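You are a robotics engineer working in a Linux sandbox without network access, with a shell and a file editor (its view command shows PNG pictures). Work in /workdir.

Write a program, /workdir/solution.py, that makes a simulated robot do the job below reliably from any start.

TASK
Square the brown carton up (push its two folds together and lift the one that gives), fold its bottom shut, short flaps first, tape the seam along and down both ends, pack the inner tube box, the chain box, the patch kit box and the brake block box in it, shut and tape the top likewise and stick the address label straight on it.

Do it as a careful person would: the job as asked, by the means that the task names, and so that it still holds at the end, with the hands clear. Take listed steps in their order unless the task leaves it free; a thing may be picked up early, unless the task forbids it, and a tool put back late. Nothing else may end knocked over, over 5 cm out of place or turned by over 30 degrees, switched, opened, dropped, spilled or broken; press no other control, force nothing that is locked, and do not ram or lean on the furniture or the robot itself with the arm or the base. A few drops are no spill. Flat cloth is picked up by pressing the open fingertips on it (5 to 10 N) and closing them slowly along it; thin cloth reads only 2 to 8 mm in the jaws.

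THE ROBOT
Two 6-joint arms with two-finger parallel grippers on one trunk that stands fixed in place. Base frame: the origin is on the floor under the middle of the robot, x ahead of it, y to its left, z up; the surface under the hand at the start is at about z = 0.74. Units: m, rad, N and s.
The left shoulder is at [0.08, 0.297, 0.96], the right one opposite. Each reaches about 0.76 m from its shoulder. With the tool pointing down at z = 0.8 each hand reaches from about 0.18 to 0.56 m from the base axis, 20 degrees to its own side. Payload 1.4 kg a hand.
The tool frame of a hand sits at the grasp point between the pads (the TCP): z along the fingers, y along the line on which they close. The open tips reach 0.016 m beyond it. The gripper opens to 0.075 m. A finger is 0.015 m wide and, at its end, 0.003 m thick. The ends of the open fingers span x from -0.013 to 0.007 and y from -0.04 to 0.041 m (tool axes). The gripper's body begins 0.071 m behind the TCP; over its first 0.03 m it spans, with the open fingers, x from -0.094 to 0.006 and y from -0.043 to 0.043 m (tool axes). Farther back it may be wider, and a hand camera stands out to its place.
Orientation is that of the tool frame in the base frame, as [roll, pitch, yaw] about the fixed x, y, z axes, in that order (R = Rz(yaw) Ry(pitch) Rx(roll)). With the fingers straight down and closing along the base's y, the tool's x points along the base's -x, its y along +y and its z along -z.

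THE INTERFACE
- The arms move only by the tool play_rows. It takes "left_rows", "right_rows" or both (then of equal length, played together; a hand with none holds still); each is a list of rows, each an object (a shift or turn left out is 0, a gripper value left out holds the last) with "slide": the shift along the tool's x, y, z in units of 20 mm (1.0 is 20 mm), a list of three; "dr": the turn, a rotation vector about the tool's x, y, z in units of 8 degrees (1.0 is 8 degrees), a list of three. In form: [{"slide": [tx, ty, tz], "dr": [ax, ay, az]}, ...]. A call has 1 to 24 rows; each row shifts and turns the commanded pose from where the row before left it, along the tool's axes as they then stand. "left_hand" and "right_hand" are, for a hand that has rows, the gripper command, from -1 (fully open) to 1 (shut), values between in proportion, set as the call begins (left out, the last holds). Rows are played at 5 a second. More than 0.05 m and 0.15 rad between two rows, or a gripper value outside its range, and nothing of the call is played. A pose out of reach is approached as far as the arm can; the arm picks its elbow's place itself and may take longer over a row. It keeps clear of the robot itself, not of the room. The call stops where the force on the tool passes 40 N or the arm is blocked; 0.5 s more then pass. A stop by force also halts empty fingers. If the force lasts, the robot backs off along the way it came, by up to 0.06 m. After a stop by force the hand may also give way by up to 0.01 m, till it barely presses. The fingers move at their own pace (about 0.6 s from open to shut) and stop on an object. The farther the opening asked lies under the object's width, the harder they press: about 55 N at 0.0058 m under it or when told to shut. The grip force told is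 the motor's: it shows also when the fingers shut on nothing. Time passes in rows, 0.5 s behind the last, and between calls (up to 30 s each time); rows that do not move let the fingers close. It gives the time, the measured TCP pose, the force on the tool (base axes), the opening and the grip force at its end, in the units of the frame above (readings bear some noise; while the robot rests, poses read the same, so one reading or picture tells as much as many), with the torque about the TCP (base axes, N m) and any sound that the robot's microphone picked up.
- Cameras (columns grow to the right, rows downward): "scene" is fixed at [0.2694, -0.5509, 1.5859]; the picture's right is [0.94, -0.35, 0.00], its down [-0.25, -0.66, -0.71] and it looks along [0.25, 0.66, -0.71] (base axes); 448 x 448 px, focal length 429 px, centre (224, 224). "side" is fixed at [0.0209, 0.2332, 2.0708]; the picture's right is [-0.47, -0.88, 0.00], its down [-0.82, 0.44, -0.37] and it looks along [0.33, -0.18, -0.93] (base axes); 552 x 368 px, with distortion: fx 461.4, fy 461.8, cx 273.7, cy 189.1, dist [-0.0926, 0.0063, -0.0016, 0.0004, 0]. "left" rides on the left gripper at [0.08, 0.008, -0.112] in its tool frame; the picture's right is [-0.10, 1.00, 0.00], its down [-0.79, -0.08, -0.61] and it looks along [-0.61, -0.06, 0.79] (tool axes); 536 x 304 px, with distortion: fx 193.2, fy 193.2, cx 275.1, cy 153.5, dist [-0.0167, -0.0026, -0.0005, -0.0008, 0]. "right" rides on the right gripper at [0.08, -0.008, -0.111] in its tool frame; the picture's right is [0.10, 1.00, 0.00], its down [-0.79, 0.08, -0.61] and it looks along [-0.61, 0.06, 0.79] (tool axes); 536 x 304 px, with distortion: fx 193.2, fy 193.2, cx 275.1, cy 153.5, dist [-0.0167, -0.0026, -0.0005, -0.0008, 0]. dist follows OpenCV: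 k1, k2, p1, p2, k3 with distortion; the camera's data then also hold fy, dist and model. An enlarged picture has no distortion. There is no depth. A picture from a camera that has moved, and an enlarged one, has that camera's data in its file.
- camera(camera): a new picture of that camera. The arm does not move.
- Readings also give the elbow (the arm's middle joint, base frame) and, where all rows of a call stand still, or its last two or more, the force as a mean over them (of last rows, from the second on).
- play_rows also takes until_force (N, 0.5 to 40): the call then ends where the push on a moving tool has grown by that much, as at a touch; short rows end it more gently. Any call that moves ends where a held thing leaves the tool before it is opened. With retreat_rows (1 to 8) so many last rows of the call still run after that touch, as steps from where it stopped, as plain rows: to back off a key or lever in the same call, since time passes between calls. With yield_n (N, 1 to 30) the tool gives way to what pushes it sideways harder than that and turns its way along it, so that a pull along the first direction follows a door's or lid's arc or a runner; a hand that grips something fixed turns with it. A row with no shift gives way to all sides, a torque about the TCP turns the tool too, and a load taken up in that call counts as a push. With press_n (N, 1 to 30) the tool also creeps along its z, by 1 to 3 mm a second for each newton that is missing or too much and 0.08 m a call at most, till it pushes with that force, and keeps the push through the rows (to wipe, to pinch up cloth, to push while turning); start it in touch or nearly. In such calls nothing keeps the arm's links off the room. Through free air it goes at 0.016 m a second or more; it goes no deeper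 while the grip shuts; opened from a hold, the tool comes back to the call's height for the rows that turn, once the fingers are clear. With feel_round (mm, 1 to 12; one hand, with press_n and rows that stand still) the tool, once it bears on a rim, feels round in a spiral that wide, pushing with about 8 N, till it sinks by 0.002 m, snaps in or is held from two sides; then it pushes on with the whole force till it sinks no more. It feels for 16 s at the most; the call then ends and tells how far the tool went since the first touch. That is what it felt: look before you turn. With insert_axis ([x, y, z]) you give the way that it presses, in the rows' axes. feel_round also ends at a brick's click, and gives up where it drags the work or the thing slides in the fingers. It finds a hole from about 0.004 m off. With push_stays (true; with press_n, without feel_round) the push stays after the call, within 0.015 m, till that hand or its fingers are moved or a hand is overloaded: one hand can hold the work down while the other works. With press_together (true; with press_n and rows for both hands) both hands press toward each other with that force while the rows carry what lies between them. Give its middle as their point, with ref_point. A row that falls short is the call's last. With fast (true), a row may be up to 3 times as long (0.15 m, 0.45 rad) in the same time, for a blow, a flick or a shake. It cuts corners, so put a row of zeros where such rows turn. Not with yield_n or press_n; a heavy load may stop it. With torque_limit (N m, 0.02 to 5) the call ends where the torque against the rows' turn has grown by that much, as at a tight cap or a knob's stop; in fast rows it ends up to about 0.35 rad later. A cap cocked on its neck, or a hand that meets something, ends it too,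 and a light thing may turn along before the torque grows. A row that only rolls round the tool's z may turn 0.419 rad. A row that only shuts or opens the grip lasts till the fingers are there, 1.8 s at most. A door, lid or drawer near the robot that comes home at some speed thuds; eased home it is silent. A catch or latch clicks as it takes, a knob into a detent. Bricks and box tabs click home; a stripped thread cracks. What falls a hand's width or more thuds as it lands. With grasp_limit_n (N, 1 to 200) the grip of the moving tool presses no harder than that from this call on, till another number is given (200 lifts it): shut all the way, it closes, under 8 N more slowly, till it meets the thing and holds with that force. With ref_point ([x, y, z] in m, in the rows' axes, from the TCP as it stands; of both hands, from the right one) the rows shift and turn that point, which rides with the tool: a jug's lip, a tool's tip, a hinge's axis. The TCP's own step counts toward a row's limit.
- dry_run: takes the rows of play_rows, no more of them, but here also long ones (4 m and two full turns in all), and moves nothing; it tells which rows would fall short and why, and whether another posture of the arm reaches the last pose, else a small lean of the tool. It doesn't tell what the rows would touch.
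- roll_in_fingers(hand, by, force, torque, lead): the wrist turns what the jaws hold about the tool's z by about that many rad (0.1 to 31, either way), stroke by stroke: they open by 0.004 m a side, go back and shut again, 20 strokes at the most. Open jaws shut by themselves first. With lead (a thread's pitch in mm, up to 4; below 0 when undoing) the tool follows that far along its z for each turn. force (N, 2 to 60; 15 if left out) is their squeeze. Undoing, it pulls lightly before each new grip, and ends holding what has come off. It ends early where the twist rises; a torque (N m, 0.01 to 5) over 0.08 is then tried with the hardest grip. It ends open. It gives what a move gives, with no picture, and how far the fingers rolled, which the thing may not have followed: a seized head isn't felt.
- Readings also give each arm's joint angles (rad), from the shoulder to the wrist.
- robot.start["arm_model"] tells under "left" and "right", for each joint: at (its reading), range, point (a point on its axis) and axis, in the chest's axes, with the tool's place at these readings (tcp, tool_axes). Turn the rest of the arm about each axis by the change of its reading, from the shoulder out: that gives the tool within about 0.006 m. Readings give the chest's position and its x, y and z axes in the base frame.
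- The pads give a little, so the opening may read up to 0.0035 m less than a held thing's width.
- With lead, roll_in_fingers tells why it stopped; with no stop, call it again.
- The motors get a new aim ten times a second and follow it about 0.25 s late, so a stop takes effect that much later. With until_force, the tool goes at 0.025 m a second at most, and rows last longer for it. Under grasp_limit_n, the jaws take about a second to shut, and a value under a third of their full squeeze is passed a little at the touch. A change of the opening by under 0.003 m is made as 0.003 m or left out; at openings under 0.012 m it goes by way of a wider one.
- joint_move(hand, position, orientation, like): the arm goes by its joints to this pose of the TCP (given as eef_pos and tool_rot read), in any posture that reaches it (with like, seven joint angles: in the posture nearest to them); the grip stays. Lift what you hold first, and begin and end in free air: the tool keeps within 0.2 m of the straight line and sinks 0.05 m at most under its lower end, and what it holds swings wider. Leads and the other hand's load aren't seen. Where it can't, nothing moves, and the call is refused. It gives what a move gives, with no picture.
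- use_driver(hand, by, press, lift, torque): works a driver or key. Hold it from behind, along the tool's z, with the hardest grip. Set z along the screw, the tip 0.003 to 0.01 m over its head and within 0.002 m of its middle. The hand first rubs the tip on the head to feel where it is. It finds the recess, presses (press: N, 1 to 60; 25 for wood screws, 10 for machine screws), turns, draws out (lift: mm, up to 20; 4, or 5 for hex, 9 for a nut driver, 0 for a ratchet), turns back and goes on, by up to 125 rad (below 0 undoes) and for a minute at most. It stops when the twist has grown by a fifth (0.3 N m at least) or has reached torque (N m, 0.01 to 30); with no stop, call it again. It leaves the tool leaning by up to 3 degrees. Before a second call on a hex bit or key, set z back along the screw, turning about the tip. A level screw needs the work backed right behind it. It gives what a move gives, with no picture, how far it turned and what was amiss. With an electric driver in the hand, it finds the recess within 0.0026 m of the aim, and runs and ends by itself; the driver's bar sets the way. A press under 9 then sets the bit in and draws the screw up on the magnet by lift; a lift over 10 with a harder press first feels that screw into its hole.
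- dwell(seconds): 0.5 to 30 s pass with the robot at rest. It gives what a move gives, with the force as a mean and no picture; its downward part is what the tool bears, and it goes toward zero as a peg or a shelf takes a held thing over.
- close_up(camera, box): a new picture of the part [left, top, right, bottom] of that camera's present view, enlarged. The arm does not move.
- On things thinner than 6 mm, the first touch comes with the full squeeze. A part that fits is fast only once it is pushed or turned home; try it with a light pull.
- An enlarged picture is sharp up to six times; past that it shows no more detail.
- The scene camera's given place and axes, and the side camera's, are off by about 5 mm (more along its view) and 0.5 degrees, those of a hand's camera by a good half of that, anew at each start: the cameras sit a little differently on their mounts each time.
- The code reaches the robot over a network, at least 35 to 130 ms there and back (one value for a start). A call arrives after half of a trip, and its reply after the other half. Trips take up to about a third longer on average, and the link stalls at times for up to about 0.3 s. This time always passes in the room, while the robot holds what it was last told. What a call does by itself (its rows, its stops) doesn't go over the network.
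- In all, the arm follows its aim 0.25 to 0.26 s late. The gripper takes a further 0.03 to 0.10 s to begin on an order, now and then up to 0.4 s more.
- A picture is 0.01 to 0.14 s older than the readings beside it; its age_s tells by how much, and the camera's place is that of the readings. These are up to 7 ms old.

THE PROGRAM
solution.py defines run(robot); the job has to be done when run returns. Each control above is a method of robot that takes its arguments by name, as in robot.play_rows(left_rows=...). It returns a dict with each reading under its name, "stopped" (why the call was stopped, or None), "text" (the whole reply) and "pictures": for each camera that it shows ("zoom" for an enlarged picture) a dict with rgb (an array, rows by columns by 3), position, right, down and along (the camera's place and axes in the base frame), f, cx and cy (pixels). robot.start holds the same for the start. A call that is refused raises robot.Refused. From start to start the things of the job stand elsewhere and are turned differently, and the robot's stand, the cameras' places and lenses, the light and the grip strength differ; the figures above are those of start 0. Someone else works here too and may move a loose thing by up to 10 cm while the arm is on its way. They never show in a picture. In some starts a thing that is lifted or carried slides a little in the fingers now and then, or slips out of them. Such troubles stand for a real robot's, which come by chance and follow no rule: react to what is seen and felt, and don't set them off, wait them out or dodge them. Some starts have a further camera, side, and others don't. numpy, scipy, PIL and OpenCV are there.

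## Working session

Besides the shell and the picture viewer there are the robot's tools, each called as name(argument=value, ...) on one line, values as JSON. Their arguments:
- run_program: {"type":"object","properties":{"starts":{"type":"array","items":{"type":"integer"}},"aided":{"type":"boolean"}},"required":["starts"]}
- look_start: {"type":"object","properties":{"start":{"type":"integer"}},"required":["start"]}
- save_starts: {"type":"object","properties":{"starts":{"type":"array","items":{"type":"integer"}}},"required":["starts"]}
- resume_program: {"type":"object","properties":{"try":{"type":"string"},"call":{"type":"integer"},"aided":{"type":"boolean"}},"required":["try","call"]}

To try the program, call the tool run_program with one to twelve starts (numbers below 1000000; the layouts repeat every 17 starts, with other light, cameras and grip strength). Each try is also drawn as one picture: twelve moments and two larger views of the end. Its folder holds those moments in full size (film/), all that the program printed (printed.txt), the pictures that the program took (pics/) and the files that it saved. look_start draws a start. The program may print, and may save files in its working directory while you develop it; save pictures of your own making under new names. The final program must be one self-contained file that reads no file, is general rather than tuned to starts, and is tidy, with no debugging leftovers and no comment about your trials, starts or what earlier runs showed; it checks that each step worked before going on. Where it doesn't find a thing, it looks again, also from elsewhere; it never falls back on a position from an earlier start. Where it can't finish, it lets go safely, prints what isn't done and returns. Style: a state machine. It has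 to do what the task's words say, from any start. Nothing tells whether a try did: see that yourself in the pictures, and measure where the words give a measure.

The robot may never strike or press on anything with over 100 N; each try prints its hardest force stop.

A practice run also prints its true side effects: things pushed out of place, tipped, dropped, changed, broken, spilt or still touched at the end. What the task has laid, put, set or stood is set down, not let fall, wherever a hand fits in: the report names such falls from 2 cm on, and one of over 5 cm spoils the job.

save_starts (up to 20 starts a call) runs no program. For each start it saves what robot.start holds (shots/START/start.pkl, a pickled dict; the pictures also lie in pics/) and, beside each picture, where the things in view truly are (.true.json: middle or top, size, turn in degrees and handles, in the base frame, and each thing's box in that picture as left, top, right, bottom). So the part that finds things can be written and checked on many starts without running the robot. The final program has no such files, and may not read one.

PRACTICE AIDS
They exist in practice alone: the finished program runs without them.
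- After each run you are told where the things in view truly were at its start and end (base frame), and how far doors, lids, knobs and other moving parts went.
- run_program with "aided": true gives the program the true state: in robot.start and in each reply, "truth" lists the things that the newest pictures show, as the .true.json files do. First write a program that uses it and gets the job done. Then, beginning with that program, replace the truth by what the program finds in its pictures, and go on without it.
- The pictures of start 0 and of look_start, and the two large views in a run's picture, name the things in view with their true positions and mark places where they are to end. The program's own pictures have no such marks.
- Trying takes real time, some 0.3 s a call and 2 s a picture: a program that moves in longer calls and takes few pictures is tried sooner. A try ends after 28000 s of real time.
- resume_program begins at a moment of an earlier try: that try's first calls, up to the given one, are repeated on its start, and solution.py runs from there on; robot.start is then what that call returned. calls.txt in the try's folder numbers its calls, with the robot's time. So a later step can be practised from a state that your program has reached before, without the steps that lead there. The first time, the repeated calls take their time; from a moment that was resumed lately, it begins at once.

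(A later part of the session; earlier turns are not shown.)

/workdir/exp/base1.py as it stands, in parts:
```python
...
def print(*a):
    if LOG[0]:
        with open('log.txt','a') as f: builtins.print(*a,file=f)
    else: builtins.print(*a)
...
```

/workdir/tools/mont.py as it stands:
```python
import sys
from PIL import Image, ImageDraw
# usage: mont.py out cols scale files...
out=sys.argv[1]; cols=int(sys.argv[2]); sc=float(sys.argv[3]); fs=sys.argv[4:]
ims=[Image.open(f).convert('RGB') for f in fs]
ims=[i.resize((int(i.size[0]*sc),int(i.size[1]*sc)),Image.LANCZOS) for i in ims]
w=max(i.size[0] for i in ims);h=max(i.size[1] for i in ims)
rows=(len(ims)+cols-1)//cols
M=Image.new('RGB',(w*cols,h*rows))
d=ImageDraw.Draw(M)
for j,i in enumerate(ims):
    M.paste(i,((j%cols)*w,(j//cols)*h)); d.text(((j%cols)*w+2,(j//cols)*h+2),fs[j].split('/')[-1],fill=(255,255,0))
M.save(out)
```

```bash
cd /workdir; export OMP_NUM_THREADS=1; cat exp/see.py; cat exp/aid.py | head -70; ls runs/099_start100/pics | head -80 | tr '\n' ' '
```

```text
exec(open('/workdir/exp/replay.py').read())
A=[];B=[]
for rec in records(sys.argv[1]):
    if rec['n'] not in eval(sys.argv[2]) or rec['kind']!='sight' or len(sys.argv)>5 and sys.argv[5] not in rec['name']: continue
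    r,E,P=scene_of(rec); s=E.sight(r['name'],r['guesses'],P,*r['args']); t=true_thing(r['truth'],r['name'],r['guesses'][0]); L=LOOKS[r['name']]
    print(r['n'],s[1:],t and errors(r['name'],s.thing,t))
    for p in P:
        a,b=detail(p,(t or s.thing).centre,float(sys.argv[3]),[L.parts(s.thing)],int(sys.argv[4])); A.append(a);B.append(b)
show(A+B,len(A))
# ---- dev: mock eyes, and logging of the real ones against the truth
import json,os,sys
HYBRID=False; RECS=[]
TRUE_NAME={'gun':'red tape gun','label':'address label','feeder':'label feeder','sign':'carton leaflet'}
def mock_eyes():
    def survey(s):
        H,W=s.hands,s.world; n=int(os.environ.get('LAY',14)); L=json.load(open('/workdir/exp/layouts.json'))[str(n%17)]; rg=s.rg=np.random.default_rng(n); T=W.things
        for a in H.arms:
            a.offset=rg.normal(0,1,6)*vec(.8,.5,.6,3,1.6,3)*DEG; q=a.joints(vec(.4,.2*a.side,.85),DOWN); a.shift=ZERO; a.shift=a.chain(q).position-a.chain(q+a.offset).position; H.restart(a)
        x,y,u=L['carton']; c=Carton(ZERO,turn(UP,u+90)@np.array([[0,0,1.],[1,0,0],[0,1,0]]),2).resting(); s.surveyed=T['carton']=c.changed(c.centre+vec(x,y,TABLE)-flat_frame(c).centre)
        T['gun']=Block(vec(*L['gun'][:2],.769),turn(UP,L['gun'][2]),GUN_HALF)
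        for n,b in zip(SLOTS,L['boxes']): T[n]=Block(vec(*b[:2],TABLE+SLOTS[n].half[2]),turn(UP,b[2]),SLOTS[n].half)
        T['label']=Block(vec(*L['label'][:2],.815),turn(UP,L['label'][2]+90),LABEL_HALF); T['feeder']=moved(Block(vec(0.026, 0, -0.039),LEVEL,FEEDER_HALF),ORIGIN,T['label'])
        W.table_edge=L['edge']; a,b,m=L['sign']; A=turn(UP,-np.arcsin((a-b)/.42)/DEG)@turn(LEFT,35)
        T['sign']=Block(vec((a+b)/2,m,TABLE)+.16*A[:,2],A,SIGN_HALF); W.walls=[Block(vec(.4,y+.61,1),LEVEL,vec(1,.1,1),.03),Block(vec(.4,y-.79,1),LEVEL,vec(1,.1,1))]
        for a in H.arms: H.travel(a,a.raised(),W.everything())
    def find(s,name,*e):
        s.world.things[name]=t=e[0] if e else s.world.things[name]; who=sys._getframe(1).f_code.co_name
        if who=='approach' and s.rg.random()<float(os.environ.get('PUSH',0)) and name not in('label','gun') and sys._getframe(2).f_code.co_name not in('pinch','tape'):
            for _ in range(50):
                u=nudged(t,np.r_[heading(s.rg.uniform(0,360))*s.rg.uniform(.04,.1),0,0,s.rg.uniform(-30,30)])
                if s.world.has_room_for(u) if name=='carton' else u.centre[0]>s.world.table_edge+.05 and clearance(corners_of(u),0,s.world.all_but(name))>.01:
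                    s.world.things[name]=t=u; log('   pushed',name,u.centre,round(bearing(u.axes[:,0])),sys._getframe(2).f_code.co_name); break
        return t
    Eyes.survey=survey; Eyes.find=find; Eyes.find_held=lambda s,arm,name,hold,thing:hold; Eyes.shoot=Eyes.close_up=lambda *a:None; Eyes.glance=lambda *a:[]
    Eyes.sight=lambda s,name,g,*a:Sighting(g[0],1*(name!='label'),0); Eyes.tape_shows=lambda *a:True
    def width(H,a):
        f=sys._getframe(1)
        while f and f.f_code.co_name not in('take_gun','pinch','take_box','let_go'): f=f.f_back
        n=f and f.f_code.co_name
        return {'take_gun':.022,'pinch':.0026}.get(n) or (2*f.f_locals['half'][1] if n=='take_box' else .04 if len(a.cargo) else a.opening)
    Hands.width=width
def true_thing(T,name,old):
    t=_true_thing(T,name,old); return t and nudged(t,np.r_[COMMON,0,0,0]) if name!='carton' else t and t.changed(t.centre+COMMON)
COMMON=np.zeros(3)
def _true_thing(T,name,old):
    if name=='carton': return true_carton(T,old) if any('brown carton' in k for k in T) else None
    t=T.get(TRUE_NAME.get(name,name))
    return t and old._replace(centre=vec(*t['centre']),axes=turn(UP,t['yaw']+90*(name=='label')))
def errors(name,a,b):
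    "text and size of the error of a against the true b"
    per={'gun':360,'feeder':90}.get(name,180); d=(a.centre-b.centre)*1e3; u=wrap(bearing(a.axes[:,0])-bearing(b.axes[:,0]),per); txt='%+.0f %+.0f %+.0f yaw%+.1f'%(*d,u); size=norm(d)+abs(u)*1.5
    if name=='carton':
        f=[(k,a.flaps[k]-b.flaps[k]) for k in a.flaps]; txt+=' th%+.0f '%(a.corner-b.corner)+' '.join('%s%d%+.0f'%('TB'[k[1]<0],k[0],e) for k,e in f if abs(e)>2.5)
        size=max(size,2*abs(a.corner-b.corner),*[abs(e)*(.3 if b.flaps[k]>80 and k[0] in SHORT_SIDES else 1) for k,e in f])
    return txt,size
def watch_eyes():
    pinit,sight,held=Picture.__init__,Eyes.sight,Eyes.find_held
    def _pinit(s,camera,data,hands):
        pinit(s,camera,data,hands); s.raw=(camera.name,hands.robot.n,{k:v for k,v in data.items() if k!='rgb'},{k:v for k,v in hands.reply.items() if k.endswith(('eef_pos','tool_rot','gripper_width'))})
    def record(s,kind,name,pictures,**more):
        RECS.append(plain(dict(kind=kind,name=name,n=s.hands.robot.n,pictures=[p.raw for p in pictures],world=s.world,truth=dict(s.hands.robot.now),eyes=eyes_state(s),arms=[copy(a) for a in s.hands.arms],**more)))
        with open('finds.pkl','ab') as f: pickle.dump(RECS.pop(),f)
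    def _sight(s,name,guesses,pictures,*a):
        t=time.process_time(); r=sight(s,name,guesses,pictures,*a); who=[f.name for f in traceback.extract_stack()[:-1] if f.name not in('find','approach','seek')][-1]
        if name=='sign' and s.hands.robot.now: COMMON[:2]=(s.world.carton.centre-true_carton(s.hands.robot.now,s.world.carton).centre)[:2]; log('common',COMMON*1e3,'edge %.3f wall %.3f'%(s.world.table_edge,s.world.walls[1].centre[1]-.1),*[(a.offset/DEG).round(1) for a in s.hands.arms])
        record(s,'sight',name,pictures,guesses=list(guesses),args=a,who=who); true=true_thing(s.hands.robot.now,name,guesses[0]); txt,size=errors(name,r.thing,true) if true else ('',0)
        if who!='take_in' or name!='sign' and(size>8 or not r.trusted()): log('#%d %s %s'%(s.hands.robot.n,who,name),cstr(true or r.thing) if name=='carton' else '%s %.0f'%(r.thing.centre,bearing(r.thing.axes[:,0])),'| off %.0f'%(1e3*apart(guesses[0],r.thing)),'%s %.2f/%.2f %.0fs'%(''.join(p.camera.name[0] for p in pictures[:4]),*r[1:],time.process_time()-t),txt,'<<<<%.0f'%size if size>8 else '')
        if HYBRID and true and (size>20 or not r.trusted()) and name not in('sign','label','feeder'): return Sighting(true,1,0)
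        return r
    def _held(s,arm,name,hold,thing):
        glance=s.glance; P=[]; s.glance=lambda *a:P.extend(glance(*a)) or P
        try: new=held(s,arm,name,hold,thing)
        finally: del s.glance
        record(s,'held',name,P,arm=arm.name,hold=hold,thing=thing); t=s.hands.robot.now.get(TRUE_NAME.get(name,name)); a,b=(pose_held(arm,h,thing) for h in(hold,new))
        log('#%d held %s slid %s %s'%(s.hands.robot.n,name,((new.point-hold.point)@hold.axes*1e3).round(),(rotation_vector(hold.axes.T@new.axes)/DEG).round(1)),*(['%s tilt%+.1f |'%(errors(name,p,true_thing(s.hands.robot.now,name,p))[0],np.arccos(min(1,p.axes[2,2]))/DEG-t['tilt']) for p in(a,b)] if t else []))
        return hold if HYBRID and t and norm(a.centre-t['centre'])<norm(b.centre-t['centre'])-.002 else new
    Picture.__init__=_pinit; Eyes.sight=_sight; Eyes.find_held=_held
def eyes_state(E): return dict(cams={c.name:(c.mount,c.error,c.tint) for c in E.cameras.values()},first=E.first[None].raw,common=COMMON.copy(),surveyed=E.surveyed)
def eyes_from(d,H,W):
421_right.json 421_right.png 428_zoom.json 428_zoom.png 429_left.json 429_left.png 430_right.json 430_right.png 438_zoom.json 438_zoom.png 439_left.json 439_left.png 440_zoom.json 440_zoom.png 441_left.json 441_left.png 442_right.json 442_right.png 455_zoom.json 455_zoom.png 456_left.json 456_left.png 464_zoom.json 464_zoom.png 465_left.json 465_left.png 477_zoom.json 477_zoom.png 478_right.json 478_right.png 488_zoom.json 488_zoom.png 489_right.json 489_right.png 492_zoom.json 492_zoom.png 493_left.json 493_left.png 494_right.json 494_right.png 495_zoom.json 495_zoom.png 498_left.json 498_left.png 500_left.json 500_left.png 503_left.json 503_left.png 508_right.json 508_right.png 510_right.json 510_right.png 514_right.json 514_right.png 529_zoom.json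 529_zoom.png 530_left.json 530_left.png 531_right.json 531_right.png 538_zoom.json 538_zoom.png 539_left.json 539_left.png 540_right.json 540_right.png 552_zoom.json 552_zoom.png 553_left.json 553_left.png 554_zoom.json 554_zoom.png 555_left.json 555_left.png 556_right.json 556_right.png 568_zoom.json 568_zoom.png 569_left.json 569_left.png 
```

```bash
cd /workdir; export OMP_NUM_THREADS=1; python3 exp/see.py 099_start100 "(409,517)" 0.2 350 carton; cd runs/099_start100/pics; python3 /workdir/tools/mont.py /workdir/view/b.png 3 0.9 495_zoom.png 498_left.png 500_left.png 503_left.png 508_right.png 510_right.png 514_right.png
```

```text
409 (np.float64(2.7453823427032544), np.float64(0.03956049723794158)) ('-3 +6 -1 yaw-0.1 th+0 B1-40 T2-3 B3-43', np.float64(43.3775355355342))
517 (np.float64(2.645254677609098), np.float64(0.05504525546533124)) ('-3 +5 -0 yaw-0.3 th+0 B1-40 T2-3 B3-44', np.float64(43.741579715966765))
```

View /workdir/view/a.png

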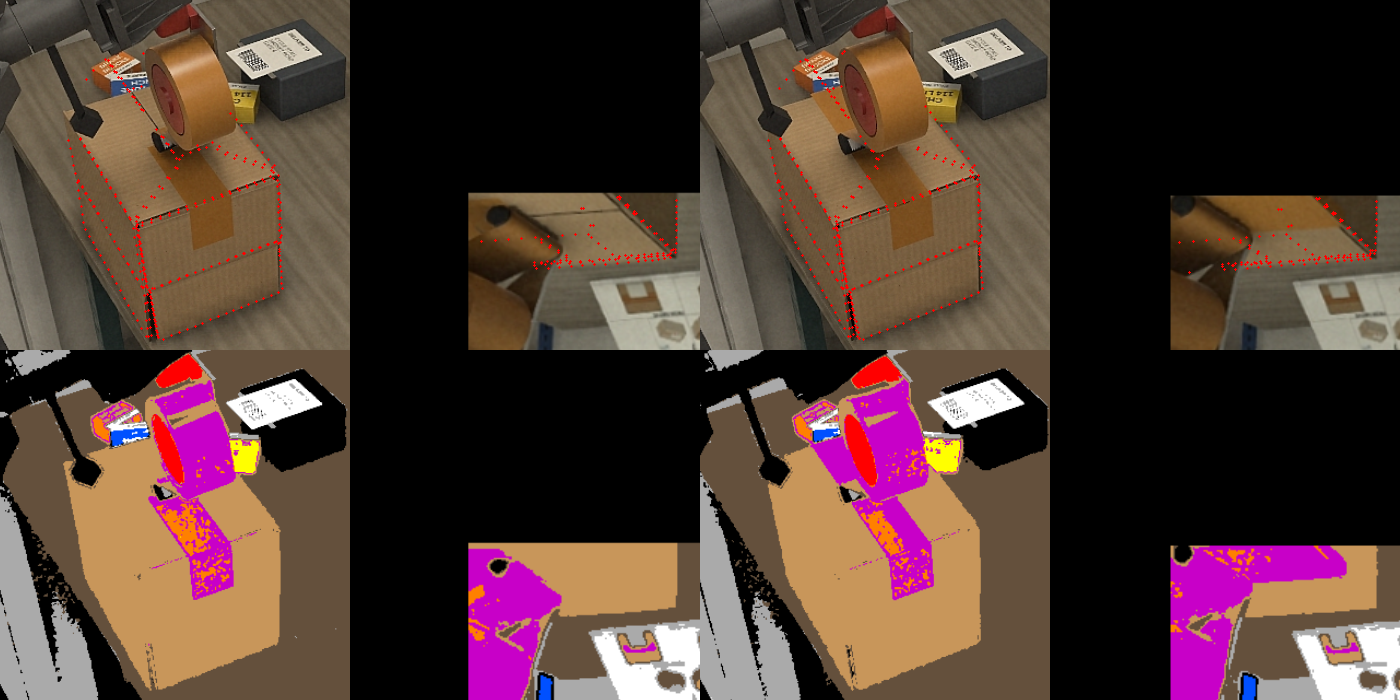

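View /workdir/view/b.png

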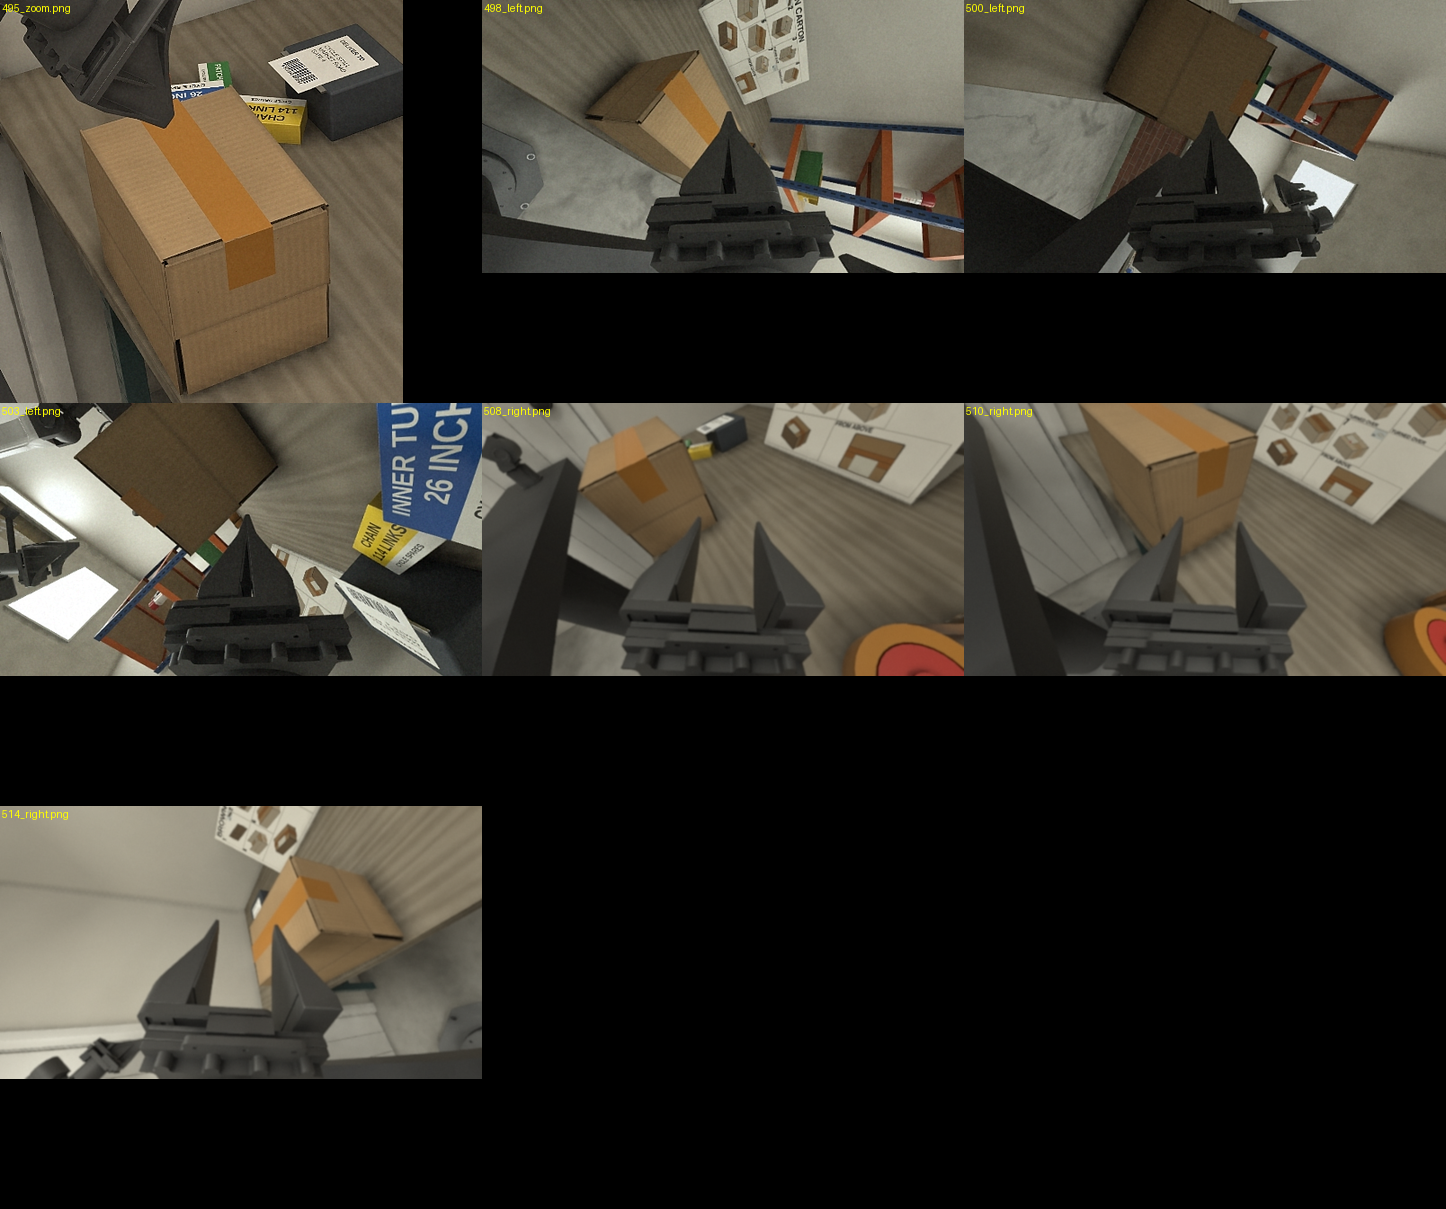

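```bash
cd /workdir/runs/099_start100; grep -nE "snap|rip" calls.txt | cut -c1-170 | head -30; grep -nE "snap|rip" log.txt | cut -c1-150| head -20; ls pics | grep png | tail -32 | tr '\n' ' '; python3 - <<'EOF'
import cv2,glob
a=cv2.imread('pics/503_left.png')[0:200,60:330]; 
L=sorted(glob.glob('pics/*_left.png'))
print(L[-4:])
b=cv2.imread(L[-1])
import numpy as np
a=cv2.resize(np.uint8(np.clip(a*2.0,0,255)),None,fx=3,fy=3); b=cv2.resize(np.uint8(np.clip(b*1.6,0,255)),(1058,600))
cv2.imwrite('/workdir/view/a.png',np.hstack([a,b])[:, :1500])
EOF
```

```text
5:   #401 None ['heard: rip']
10:   #405 None ['heard: rip, rip']
14:   #410 None ['heard: rip, rip, rip']
15:   #411 None ['heard: rip']
16:   #412 None ['heard: rip']
19:   #419 None ['heard: rip']
23:   #422 None ['heard: rip']
25:   #426 None ['heard: snap']
36:   #510 None ['heard: rip, rip']
39:   #512 None ['heard: rip']
41:   #513 None ['heard: rip, rip']
45:   #518 None ['heard: rip, rip, rip']
46:   #519 None ['heard: rip, rip']
49:   #530 None ['heard: rip']
52:   #532 None ['heard: rip']
54:   #536 None ['heard: snap']
494_right.png 495_zoom.png 498_left.png 500_left.png 503_left.png 508_right.png 510_right.png 514_right.png 529_zoom.png 530_left.png 531_right.png 538_zoom.png 539_left.png 540_right.png 552_zoom.png 553_left.png 554_zoom.png 555_left.png 556_right.png 568_zoom.png 569_left.png 579_zoom.png 580_left.png 592_zoom.png 593_right.png 599_zoom.png 600_right.png 603_zoom.png 604_left.png 605_right.png 606_zoom.png 610_left.png ['pics/569_left.png', 'pics/580_left.png', 'pics/604_left.png', 'pics/610_left.png']
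```

View /workdir/view/a.png

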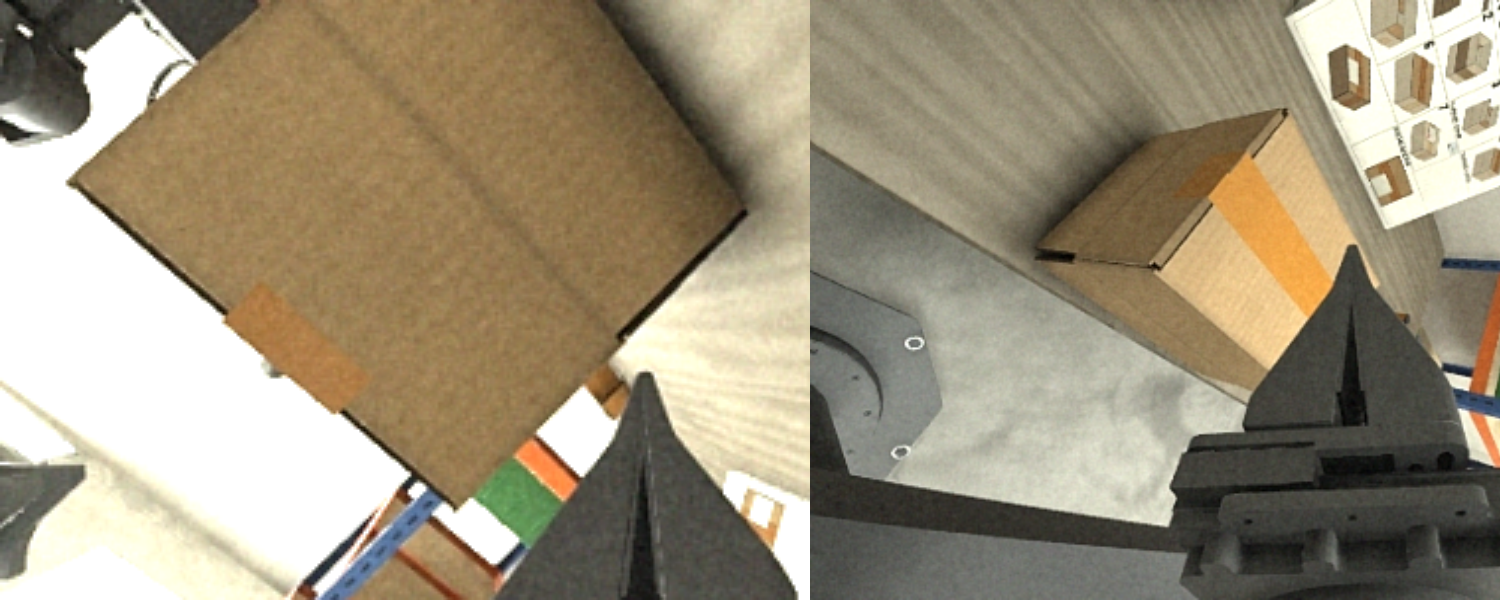

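```bash
cd /workdir; sed -n 1,238p src/35_holds.py
```

```text
# ---------------------------------------------------------------- holds and pushes
# Each plan gives the aims of one hand through one piece of work, and their cost.

ASTRIDE = 0.04      # the opening of the jaws that take the carton past square
FIRST_BEND = 65     # how far the first long flap is bent by the jaws, degrees
SEAM_SPOT = 0.07    # where the left hand holds the seam, from its middle


def jaws_along(closing, leans, side_leans=(0,)):
    """Tool frames that close along a level direction and lean about it, with a cost for tipping sideways."""
    lean, side_lean, flip = grid(leans, side_leans, (-1, 1))
    z = turn(np.cross(UP, closing), side_lean) @ turn(closing, lean) @ -UP
    return axes_from(z, np.cross(closing, z) * flip[:, None]), 0.1 * np.abs(side_lean)


def flat_frame(carton):
    """On the table under the middle of the wall that the carton lies on, with x toward the left fold."""
    lowest = min((carton.wall(side).centre for side in LONG_SIDES), key=lambda centre: centre[2])
    return Block(vec(*lowest[:2], TABLE), axes_from(UP, carton.along()), ZERO)


def opened(carton, corner):
    """The lying carton at another corner angle, with the wall that it lies on left in place."""
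    other = carton.changed(corner=corner)
    return other.changed(other.centre + flat_frame(carton).centre - flat_frame(other).centre).resting()


def sprung_back(carton):
    """The carton as it is likely to be once nothing holds it."""
    if not carton.upper_end():
        return opened(carton, max(2, carton.corner - 60))
    end = carton.upper_end()
    free = LONG_SIDES if min(carton.flaps[side, end] for side in LONG_SIDES) > 60 else range(4)
    return carton.changed(flaps={(side, end): 0.56 * carton.flaps[side, end] for side in free})


def tilted(carton, angle):
    """The flat carton lifted at its right fold as a whole."""
    fold = flat_frame(carton).centre + LENGTH / 2 * carton.along()
    tilt = turn(np.cross(UP, carton.along()), angle)
    return carton.changed(fold + tilt @ (carton.centre - fold), tilt @ carton.axes)


def fold_aim(arm, carton, spot, corner, squeeze=0.0, back=0.0, above=0.0):
    """Shut fingertips on this hand's fold of the carton, as it opens to a corner angle."""
    left_fold = vec(LENGTH / 2, 0, BOARD)
    right_fold = vec(-LENGTH / 2 - WIDTH * np.cos(corner * DEG), 0, BOARD + WIDTH * np.sin(corner * DEG))
    push, inward = squeeze * unit(left_fold - right_fold), -arm.side * AHEAD
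    point, push, lean = (left_fold, -push[0] * AHEAD, 52 if corner > 93 else 35) if arm.side > 0 else (right_fold, push, 24)
    point = point - back * inward + above * UP + spot * LEFT
    axes = axes_from(inward * np.sin(lean * DEG) - UP * np.cos(lean * DEG), LEFT)
    return placed(Aim(point, axes, touch_aims(point, inward, axes).at * vec(0, 1, 1), push), flat_frame(carton))


def astride_aim(arm, carton, spot, corner, press=0.0, back=0.0, above=0.0):
    """Open jaws astride the upper right fold: one fingertip on the top wall, the other behind the right wall."""
    depth = ASTRIDE * np.sin(24 * DEG) - BOARD
    inside = min(0.003, (depth * np.cos(corner * DEG) - BOARD) / np.sin(corner * DEG))
    aim = fold_aim(arm, carton, spot, corner, 0, back - inside, above - depth)
    return aim._replace(at=TIP - ASTRIDE / 2 * LEFT, force=-press * UP)


def fold_spot(world, arm, carton):
    """Where along its fold a hand has the most room to square the carton up, and the cost of it."""
    def cost(spot):
        way = [fold_aim(arm, carton, spot, *moment) for moment in ((carton.corner, 0, 0.012), (carton.corner, 20), (90, 3))]
        way.append(fold_aim(arm, carton, spot, 108, 2) if arm.side > 0 else astride_aim(arm, carton, spot, 137, 5))
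        return way_cost(arm, way, world.clutter(), 0) + 300 * spot ** 2

    return min(((spot, cost(spot)) for spot in np.linspace(-0.03, 0.03, 5)), key=lambda pair: pair[1])


def drag_plan(arm, point, start, goal, blocks, press):
    """Shut fingertips that come down on a point of a thing, draw it to a goal and lift off."""
    way, down = carried(Aim(point, LEVEL), start, goal).point - point, -press * UP
    drag = down + 0.45 * press * way / max(norm(way), 0.005)
    moments = [(start, 0.03, ZERO), (start, 0, ZERO), (start, 0, down), (start, 0, drag), (goal, 0, drag),
               (goal, 0, down / 2), (goal, 0, ZERO), (goal, 0.05, ZERO)]
    return choose(arm, [Stage(shifted(carried(touch_aims(point, -UP, STEEP), start, pose), above * UP, force),
                              blocks, 2 * (1 + STEEP[:, 2, 2])) for pose, above, force in moments], 0, rigid=True)


def tipping(carton, goal, tip):
    """The poses of a carton that is lifted a little, tipped about its long axis and set down at a goal."""
    poses = [carton.toward(goal, part) for part in np.linspace(0, 1, 10)]
    poses = [pose.tipped(tip * i / 9).resting(0.012) for i, pose in enumerate(poses)]
    return [carton] + poses + [poses[-1].resting(-0.002)]


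def squeeze_plan(world, arm, poses):
    """Shut fingertips on a short wall, from before the touch through the carton's poses to after it.

    They hold best when they meet the wall at a slant, with the back of one finger toward it.
    """
    carton = poses[0]
    wall = carton.wall(carton.side_of(arm))
    inward, normal = unit(carton.centre - wall.centre) @ carton.axes, -wall.axes[:, 0] @ carton.axes
    lean, toward, roll = grid((56, 60), np.arange(0, 360, 5), np.arange(0, 360, 5))
    axes = axes_from(normal, UP) @ turn(UP, toward) @ turn(LEFT, lean) @ turn(UP, roll)
    axes = axes[np.abs(axes[:, :, 0] @ normal + 0.05) < 0.2]
    balance = np.average([block.centre for block in carton.blocks()], 0,
                         [block.half.prod() for block in carton.blocks()])
    point = (wall.centre + BOARD / 2 * wall.axes[:, 0] + balance - 2 * carton.centre) @ carton.axes
    point += 0.02 * (normal - inward)   # toward the sharper corner, so that the squeeze squares the carton
    moments = [(carton, 0.025, 0), (carton, 0, 0)] + [(pose, 0, 8) for pose in poses]
    moments += [(poses[-1], 0, 0), (poses[-1], 0.025, 0)]
    return choose(arm, [Stage(placed(touch_aims(point - gap * inward, inward, axes, force), pose), world.around())
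                        for pose, gap, force in moments], 0, rigid=True)


def short_flap_plan(world, arm, carton, side, reach, others=None):
    """Shut fingertips that fold a short flap in and past level, keeping to their half of the carton."""
    end, out = carton.upper_end(), unit(carton.wall(side).centre - carton.centre)
    start, stages = carton.flaps[side, end], []
    angles = [start - 20, *(start + (90 - start) * vec(0, 0.11, 0.22, 0.33, 0.5, 0.67, 0.83, 1))]
    angles += [102, 112 if end == BOTTOM else 105, 102]
    for angle in angles:
        bent = carton.changed(flaps={(k, end): max(angle, carton.flaps[k, end]) for k in SHORT_SIDES})
        bent = bent.squared() if angle > 25 else bent
        face = bent.flap(side, end).axes[:, 0]
        point = carton.hinge(side, end) + reach * (UP * np.cos(angle * DEG) - out * np.sin(angle * DEG))
        lean = np.arccos(np.clip(-ATTITUDES[:, :, 2] @ face, -1, 1)) / DEG
        axes = ATTITUDES[(lean < 70) & ((lean > 50) & (np.abs(ATTITUDES[:, :, 0] @ face) < 0.3) | (angle > 25))]
        blocks = world.around() + [bent.wall(k)._replace(margin=0.004) for k in range(4)]
        blocks += [bent.flap(k, end)._replace(margin=-0.01 if k == side or bent.flaps[k, end] > 80 else 0.004)
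                   for k in range(4)]
        blocks.append(Block(carton.centre - 0.2 * out, axes_from(UP, out), vec(0.2, 0.25, 0.6), 0.008))
        stages.append(Stage(touch_aims(point + BOARD / 2 * face, -face, axes, np.clip(angle - start, 0, 20) / 5),
                            blocks, 0.3 * (-axes[:, :, 2] @ face) * (angle < 60)))
    return choose(arm, stages[:-1] + [stages[-1]._replace(others=others)], 0)


def span_plan(world, arm, carton, away):
    """Open jaws that take the left short flap down and then hold both, clear of the long flap `away`."""
    side, end = carton.left_side(), carton.upper_end()
    out, stages = unit(carton.wall(side).centre - carton.centre), []
    axes, _ = jaws_along(out, np.arange(-50, 51, 5))
    for angle in (30, 50, 65, 80, 95):
        point = (carton.hinge(side, end) + 0.0725 * (UP * np.cos(angle * DEG) - out * np.sin(angle * DEG))
                 - 0.039 * out + BOARD / 2 * UP - 0.005 * carton.wall(away).axes[:, 0])
        blocks = world.around() + carton.blocks()[:4]
        blocks += [carton.flap(away, end, max(45 * (angle > 90), carton.flaps[away, end])), carton.flap(4 - away, end)]
        stages.append(Stage(Aim(point, axes, touch_aims(point, -UP, axes).at * vec(1, 0, 1),
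                                -UP * np.clip(angle - 60, 0, 30) / 6), blocks))
    return choose(arm, stages, OPEN, rigid=True)


def pinch_plan(world, arm, poses, side, others=None, leave=0.05):
    """Jaws that come down over a standing flap, go with it through the carton's poses and draw off it again."""
    flaps = [pose.flap(side, pose.upper_end()) for pose in poses]
    spot, lean, flip = grid(np.linspace(-1, 1, 7) * (flaps[0].half[1] - 0.012), np.arange(-80, 81, 5), (-1, 1))
    z = turn(AHEAD, lean) @ -UP
    axes, stages = axes_from(z, np.cross(AHEAD, z) * flip[:, None]), []
    for i, back in [(0, 0.05)] + [(i, 0) for i in range(len(poses))] + [(-1, leave)]:
        blocks = [block._replace(margin=-0.003) for block in poses[i].blocks()]
        blocks.append(flaps[i]._replace(half=flaps[i].half + back * AHEAD))
        stages.append(Stage(placed(Aim((0.018 + back) * UP + spot[:, None] * LEFT, axes), flaps[i]),
                            world.around() + blocks, 0, others))
    return choose(arm, stages, 0.014, rigid=True)


def bend_plan(world, arm, carton, side, angles, others, leave=0.05):
    return pinch_plan(world, arm, [carton.bent([side], angle) for angle in angles], side, others, leave)


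def truing_plan(world, arms, carton, goal):
    """Both hands on the short flaps of the standing tube, which they draw to a goal and a little past square."""
    poses = [carton.toward(goal, min(part, 1)).changed(corner=carton.corner + (92 - carton.corner) * part)
             for part in (0, 0.25, 0.5, 0.75, 1, 1.2, 1)]
    ways, total, others = {}, 0, None
    for arm in arms:
        ways[arm], cost = pinch_plan(world, arm, poses, carton.side_of(arm), others)
        total, others = total + cost, swept(arm, ways[arm][-2:], 0.034)
    return ways, total


def seam_plan(world, arm, carton, others, taping):
    """Jaws that bear on both long flaps across the seam and take them down; also their opening at each aim.

    They keep clear of the other arm, first as it holds a flap and then as it comes taping.
    """
    end, lid = carton.upper_end(), carton.lid()
    start = min(carton.flaps[side, end] for side in LONG_SIDES) - 3
    axes, cost = jaws_along(lid.axes[:, 1], np.arange(-50, 51, 5), (-5, 0, 5))
    cost = cost + 2 * np.maximum(axes[:, 2, 2] + 0.87, 0)
    moments = [(start, 0.05, 0)] + [(start + (68 - start) * part, 0, 5 * part) for part in (0, 0.35, 0.7, 1)]
    stages, openings = [], []
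    for angle, above, force in moments + [(80, 0, 5.5), (90, 0, 6)]:
        flaps = [carton.flap(side, end, max(angle, carton.flaps[side, end] - 3)) for side in LONG_SIDES]
        high, low = sorted((flap.centre + flap.axes @ vec(BOARD / 2, 0, 0.019) for flap in flaps), key=lambda p: -p[2])
        across = (low - high) @ lid.axes[:, 1]
        openings.append(min(OPEN, abs(across)))
        point = high + np.sign(across) * openings[-1] / 2 * lid.axes[:, 1] + SEAM_SPOT * lid.axes[:, 0] + above * UP
        push = -force * sum(flap.axes[:, 0] * (angle >= carton.flaps[side, end] - 3) for side, flap in zip(LONG_SIDES, flaps))
        stages.append(Stage(Aim(point, axes, touch_aims(point, -UP, axes).at * vec(1, 0, 1), push * vec(0.5, 0.5, 1)),
                            world.around() + carton.blocks()[:4], cost, taping if angle == 90 else others if angle < 70 else None))
    aims, cost = choose(arm, stages, OPEN, rigid=True)
    return (aims, openings), cost


def second_bend_plan(world, arm, carton, side, others):
    """The second long flap bent as far as the first one leaves room for, and eased back."""
    start = carton.flaps[side, carton.upper_end()]
    return search([(angle, (68 - angle) / 2) for angle in (68, 63, 58)], lambda angle: bend_plan(
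        world, arm, carton, side, [*np.linspace(start, angle, 5), 0.55 * angle], others), 5)


def shutting_cost(world, left, right, carton, first):
    """The cost of all the holds that shut the upper end, with this long flap before the other."""
    side, carton = carton.left_side(), carton.squared()
    span, cost = span_plan(world, left, carton, first)
    spanning = swept(left, span[-1:], OPEN)
    hold, more = bend_plan(world, right, carton.bent(SHORT_SIDES, 92), first, (0, 30, FIRST_BEND), spanning, 0)
    holding, half_shut = swept(right, hold[-1:], 0.022), carton.bent(SHORT_SIDES, 88).bent([first], FIRST_BEND)
    cost += more
    for plan in (lambda: second_bend_plan(world, left, half_shut, 4 - first, holding),
                 lambda: seam_plan(world, left, half_shut.bent([4 - first], 30), holding, None),
                 lambda: short_flap_plan(world, left, carton, side, 0.062),
                 lambda: short_flap_plan(world, right, carton, 2 - side, 0.052, spanning)):
        cost += plan()[1] if cost < UNFIT else UNFIT
    return cost


def brace_plan(world, arm, lid, others):
    """Shut fingertips that press the carton to the table beside the seam."""
    index, along, across = grid(np.arange(len(STEEP)), (-0.06, -0.02, 0.02, 0.06), (-0.048, 0.048))
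    point = lid.centre + np.c_[along, -across] @ lid.axes[:, :2].T
    cost = 3 * np.abs(along - 0.02) + 2 * (1 + STEEP[index, 2, 2])
    return choose(arm, [Stage(touch_aims(point + above * UP, -UP, STEEP[index], force), world.around(), cost, spheres)
                        for above, force, spheres in ((0.03, 0, None), (0, 13, others))], 0, rigid=True)


def gun_hold(lean, flipped):
    """A hold on the gun's handle, in the gun's frame; flipped, the hand camera looks over the roll."""
    along = -0.06 if flipped else 0.001 * lean - 0.082
    return Aim(vec(along, HANDLE[1], -0.002), turn(LEFT, -lean) @ DOWN @ turn(UP, 180 * flipped))
```

```bash
cd /workdir; sed -n 239,245p src/35_holds.py; cat src/40_motion.py; grep -n "GUN_\|^ROLL\|HANDLE" src/20_things.py
```

```text
def roller_aim(hold, lid, along, height, slope, ahead=0.0, up=0.0):
    """The gun's roller at a place in the seam's plane, with the gun sloping down to it from its handle."""
    axes = axes_from(LEFT, -vec(np.cos(slope * DEG), 0, np.sin(slope * DEG))) @ hold.axes
    return placed(Aim(vec(along, 0, height), axes, (ROLLER - hold.point) @ hold.axes, vec(ahead, 0, up)), lid)


# Places of the roller, as (along the seam, over the lid, slope of the gun, push along the seam, push upward).
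# ---------------------------------------------------------------- motion

def shifted(aim, shift, force=ZERO):
    return aim._replace(point=aim.point + shift, force=force)


def blend(a, b, part):
    """The aim that lies this part of the way from a to b, with b's tool point going straight."""
    start = a.point + a.axes @ (b.at - a.at)
    return Aim(start + (b.point - start) * part, a.axes @ rotation(rotation_vector(a.axes.T @ b.axes) * part),
               b.at, a.force + (b.force - a.force) * part)


class Hands:
    """Turns aims in true coordinates into rows for the robot, and keeps track of the replies."""

    def __init__(self, robot):
        self.robot = robot
        self.left, self.right = self.arms = Arm('left'), Arm('right')
        self.reply = None
        self.note(robot.start)
        for arm in self.arms:
            self.restart(arm)

    def other(self, arm):
        return self.right if arm is self.left else self.left

    def note(self, reply):
        self.reply = reply
        for arm in self.arms:
            axes = Rotation.from_euler('xyz', reply[arm.name + '_tool_rot']).as_matrix()
            arm.read = arm.joints(np.array(reply[arm.name + '_eef_pos']), axes)

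    def width(self, arm):
        return self.reply[arm.name + '_gripper_width']

    @staticmethod
    def restart(arm):
        """Take the measured pose as the commanded one, as the robot does after a stop."""
        arm.sent = arm.wanted = arm.read
        arm.aim = arm.measured()
        arm.lead, arm.trim = np.zeros(6), np.zeros(6)

    def hold_still(self, arm):
        """Command the pose that the arm has come to, since after a fault the last command is not known."""
        with suppress(self.robot.Refused):
            self.note(self.robot.joint_move(hand=arm.name, position=list(self.reply[arm.name + '_eef_pos']),
                                            orientation=list(self.reply[arm.name + '_tool_rot'])))
        self.restart(arm)

    @staticmethod
    def row(arm, aim):
        """The row that takes an arm on to the next aim."""
        wanted = arm.command_for(aim)
        arm.trim = arm.trim * np.exp(-np.abs(wanted + arm.trim - arm.wanted).max() / 0.5)
        wanted = wanted + arm.trim
        arm.lead = np.clip(arm.lead + 5 * (wanted - arm.wanted), -LEAD, LEAD)
        sent = np.clip(wanted + arm.lead, LOWER + 0.01, UPPER - 0.01)
        old, new = arm.chain(arm.sent), arm.chain(sent)
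        arm.aim, arm.wanted, arm.sent = aim, wanted, sent
        return {'slide': ((new.position - old.position) @ old.axes / 0.02).tolist(),
                'dr': (rotation_vector(old.axes.T @ new.axes) / (8 * DEG)).tolist()}

    def move(self, paths, step=0.025, grip=None, rest=0, **options):
        """Take the arms through their aims side by side, at most `step` metres a row."""
        grip = grip or {}
        paths = {arm: path if isinstance(path, list) else [path] for arm, path in paths.items()}
        paths = {**{arm: [arm.aim] for arm in grip}, **paths}
        ways = {arm: [arm.aim] for arm in paths}
        for i in range(max(map(len, paths.values()))):
            goals = {arm: path[min(i, len(path) - 1)] for arm, path in paths.items()}
            count = 1
            for arm, goal in goals.items():
                old = arm.chain(arm.command_for(ways[arm][-1]) if i else arm.sent)
                new = arm.chain(arm.command_for(goal) + (0 if i else arm.trim + arm.lead))
                angle = norm(rotation_vector(old.axes.T @ new.axes))
                count = max(count, int(np.ceil(max(norm(new.position - old.position) / step,
                                                   angle / min(0.085, 7 * step)))))
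            for arm, goal in goals.items():
                ways[arm] += [blend(ways[arm][-1], goal, k / count) for k in range(1, count + 1)]
        ways = {arm: way[1:] + way[-1:] * rest for arm, way in ways.items()}
        for arm, opening in grip.items():
            arm.opening = opening
            options[arm.name + '_hand'] = float(np.clip(1 - 2 * opening / OPEN, -1, 1))
        for first in range(0, max(map(len, ways.values())), 24):
            rows = {arm.name + '_rows': [self.row(arm, aim) for aim in way[first:first + 24]]
                    for arm, way in ways.items()}
            try:
                self.note(self.robot.play_rows(**rows, **options))
                fault = self.reply['stopped'] or ('out of reach' in self.reply['text'] and 'out of reach')
            except self.robot.Refused as refusal:
                fault = refusal
            if fault:
                for arm in self.arms:
                    self.hold_still(arm)
                raise (Slip if 'left the tool' in str(fault) else Trouble)(f'a move was cut short: {fault}')

    def settle(self, *arms, within=0.0015, tries=3):
        """Trim away what friction has left between the aim and the tool, except along its push."""
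        for _ in range(tries):
            unsettled = []
            for arm in arms:
                q = arm.solve(arm.aim)
                levers = arm.levers(q, arm.aim.at)
                error = q - arm.true_joints(arm.read) + SAG * (levers @ arm.aim.force + arm.load_torque(q))
                if arm.aim.force.any():
                    along = levers @ arm.aim.force
                    error -= along / STIFFNESS * (along @ error) / (along @ (along / STIFFNESS))
                if norm(error @ levers) > within or np.abs(error).max() > 10 * within:
                    arm.trim = arm.trim + 0.8 * np.clip(error, -0.04, 0.04)
                    unsettled.append(arm)
            if not unsettled:
                return
            self.move({arm: arm.aim for arm in unsettled})

    def grip(self, arm, opening, force=200):
        """Open or shut the jaws where they are, and give the width that they come to."""
        self.move({}, grip={arm: opening}, rest=3 if force == 200 else 7, grasp_limit_n=force)
        return self.width(arm)

    def feel_table(self, aims):
        """Set shut fingertips on the table; give, for each hand, by how much its height reads too great."""
        def lowest(aim):
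            return (aim.point + (TIP_CORNERS - aim.at) @ aim.axes.T)[:, 2].min() - TABLE

        aims = {arm: shifted(aim, -lowest(aim) * UP) for arm, aim in aims.items()}
        self.move({arm: [shifted(aim, 0.006 * UP), shifted(aim, -0.003 * UP, -3 * UP), shifted(aim, -0.002 * UP, -UP)]
                   for arm, aim in aims.items()}, step=0.008)
        return {arm: lowest(arm.measured()) for arm in aims}

    def feel_ahead(self, arm, direction, reach):
        """Creep along a direction until the tool stays behind its aim; give how far it got."""
        start = arm.aim
        for way in np.arange(0.004, reach, 0.002):
            self.move({arm: shifted(start, way * direction)})
            reached = (arm.measured(start.at).point - start.point) @ direction
            if way - reached > 0.004:
                return reached
        raise Trouble(f'the {arm.name} hand met nothing')

    def draw_back(self, arm, point, blocks):
        """Ease a hand that is close to something back along its fingers, and away from a point."""
        if clearance(*arm.spheres(arm.true_joints(arm.read)), blocks) < 0.015:
            away = 0.015 * unit(arm.aim.point - point) + 0.01 * UP - 0.035 * arm.aim.axes[:, 2] * (len(arm.cargo) == 0)
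            self.move({arm: [shifted(arm.aim, ZERO), shifted(arm.aim, away)]}, step=0.01)

    def spheres_of_other(self, arm):
        other = self.other(arm)
        return sweep_of(other, other.true_joints(other.read), other.sent)

    def travel(self, arm, goal, blocks, opening=None, rest=0):
        """Take one arm through free air to an aim; the jaws narrow before it sets out, or widen when it is there."""
        if opening is not None and opening < arm.opening:
            self.grip(arm, opening)
        q, path = arm.solve(arm.aim), []
        if room_of(arm, arm.solve(goal), arm.command_for(goal), [], self.spheres_of_other(arm)) < -0.008:
            raise Trouble(f'the {arm.name} arm would run into the robot')
        for stop in find_route(arm, q, arm.solve(goal), blocks, self.spheres_of_other(arm)):
            count = int(np.ceil(np.abs(stop - q).max() / 0.17 + 1e-9))
            path += [arm.aim_of(q + (stop - q) * k / count) for k in range(1, count + 1)]
            q = stop
        if norm(arm.command_for(goal) - arm.command_for(arm.aim)) > 1e-4:
            self.move({arm: path[:-1] + [goal]}, step=0.04, rest=rest)
        if opening is not None and opening > arm.opening:
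            self.grip(arm, opening)


127:GUN_HALF = vec(0.1535, 0.0625, 0.029)
128:GUN_WEIGHT = 2.2
129:ROLL, ROLL_RADIUS = vec(0.037, 0.01, 0), 0.053
130:ROLLER, ROLLER_RADIUS = vec(0.1415, -0.0495, 0), 0.012
131:HANDLE, HANDLE_HALF = vec(-0.088, -0.017, 0), vec(0.064, 0.011, 0.014)
132:GUN_SPHERES = np.array([[*(ROLL + 0.028 * heading(angle)), 0.027] for angle in range(0, 360, 60)]
162:              Block(HANDLE, LEVEL, HANDLE_HALF, 0.002)]
169:        return GUN_SPHERES, GUN_WEIGHT, ROLL
```

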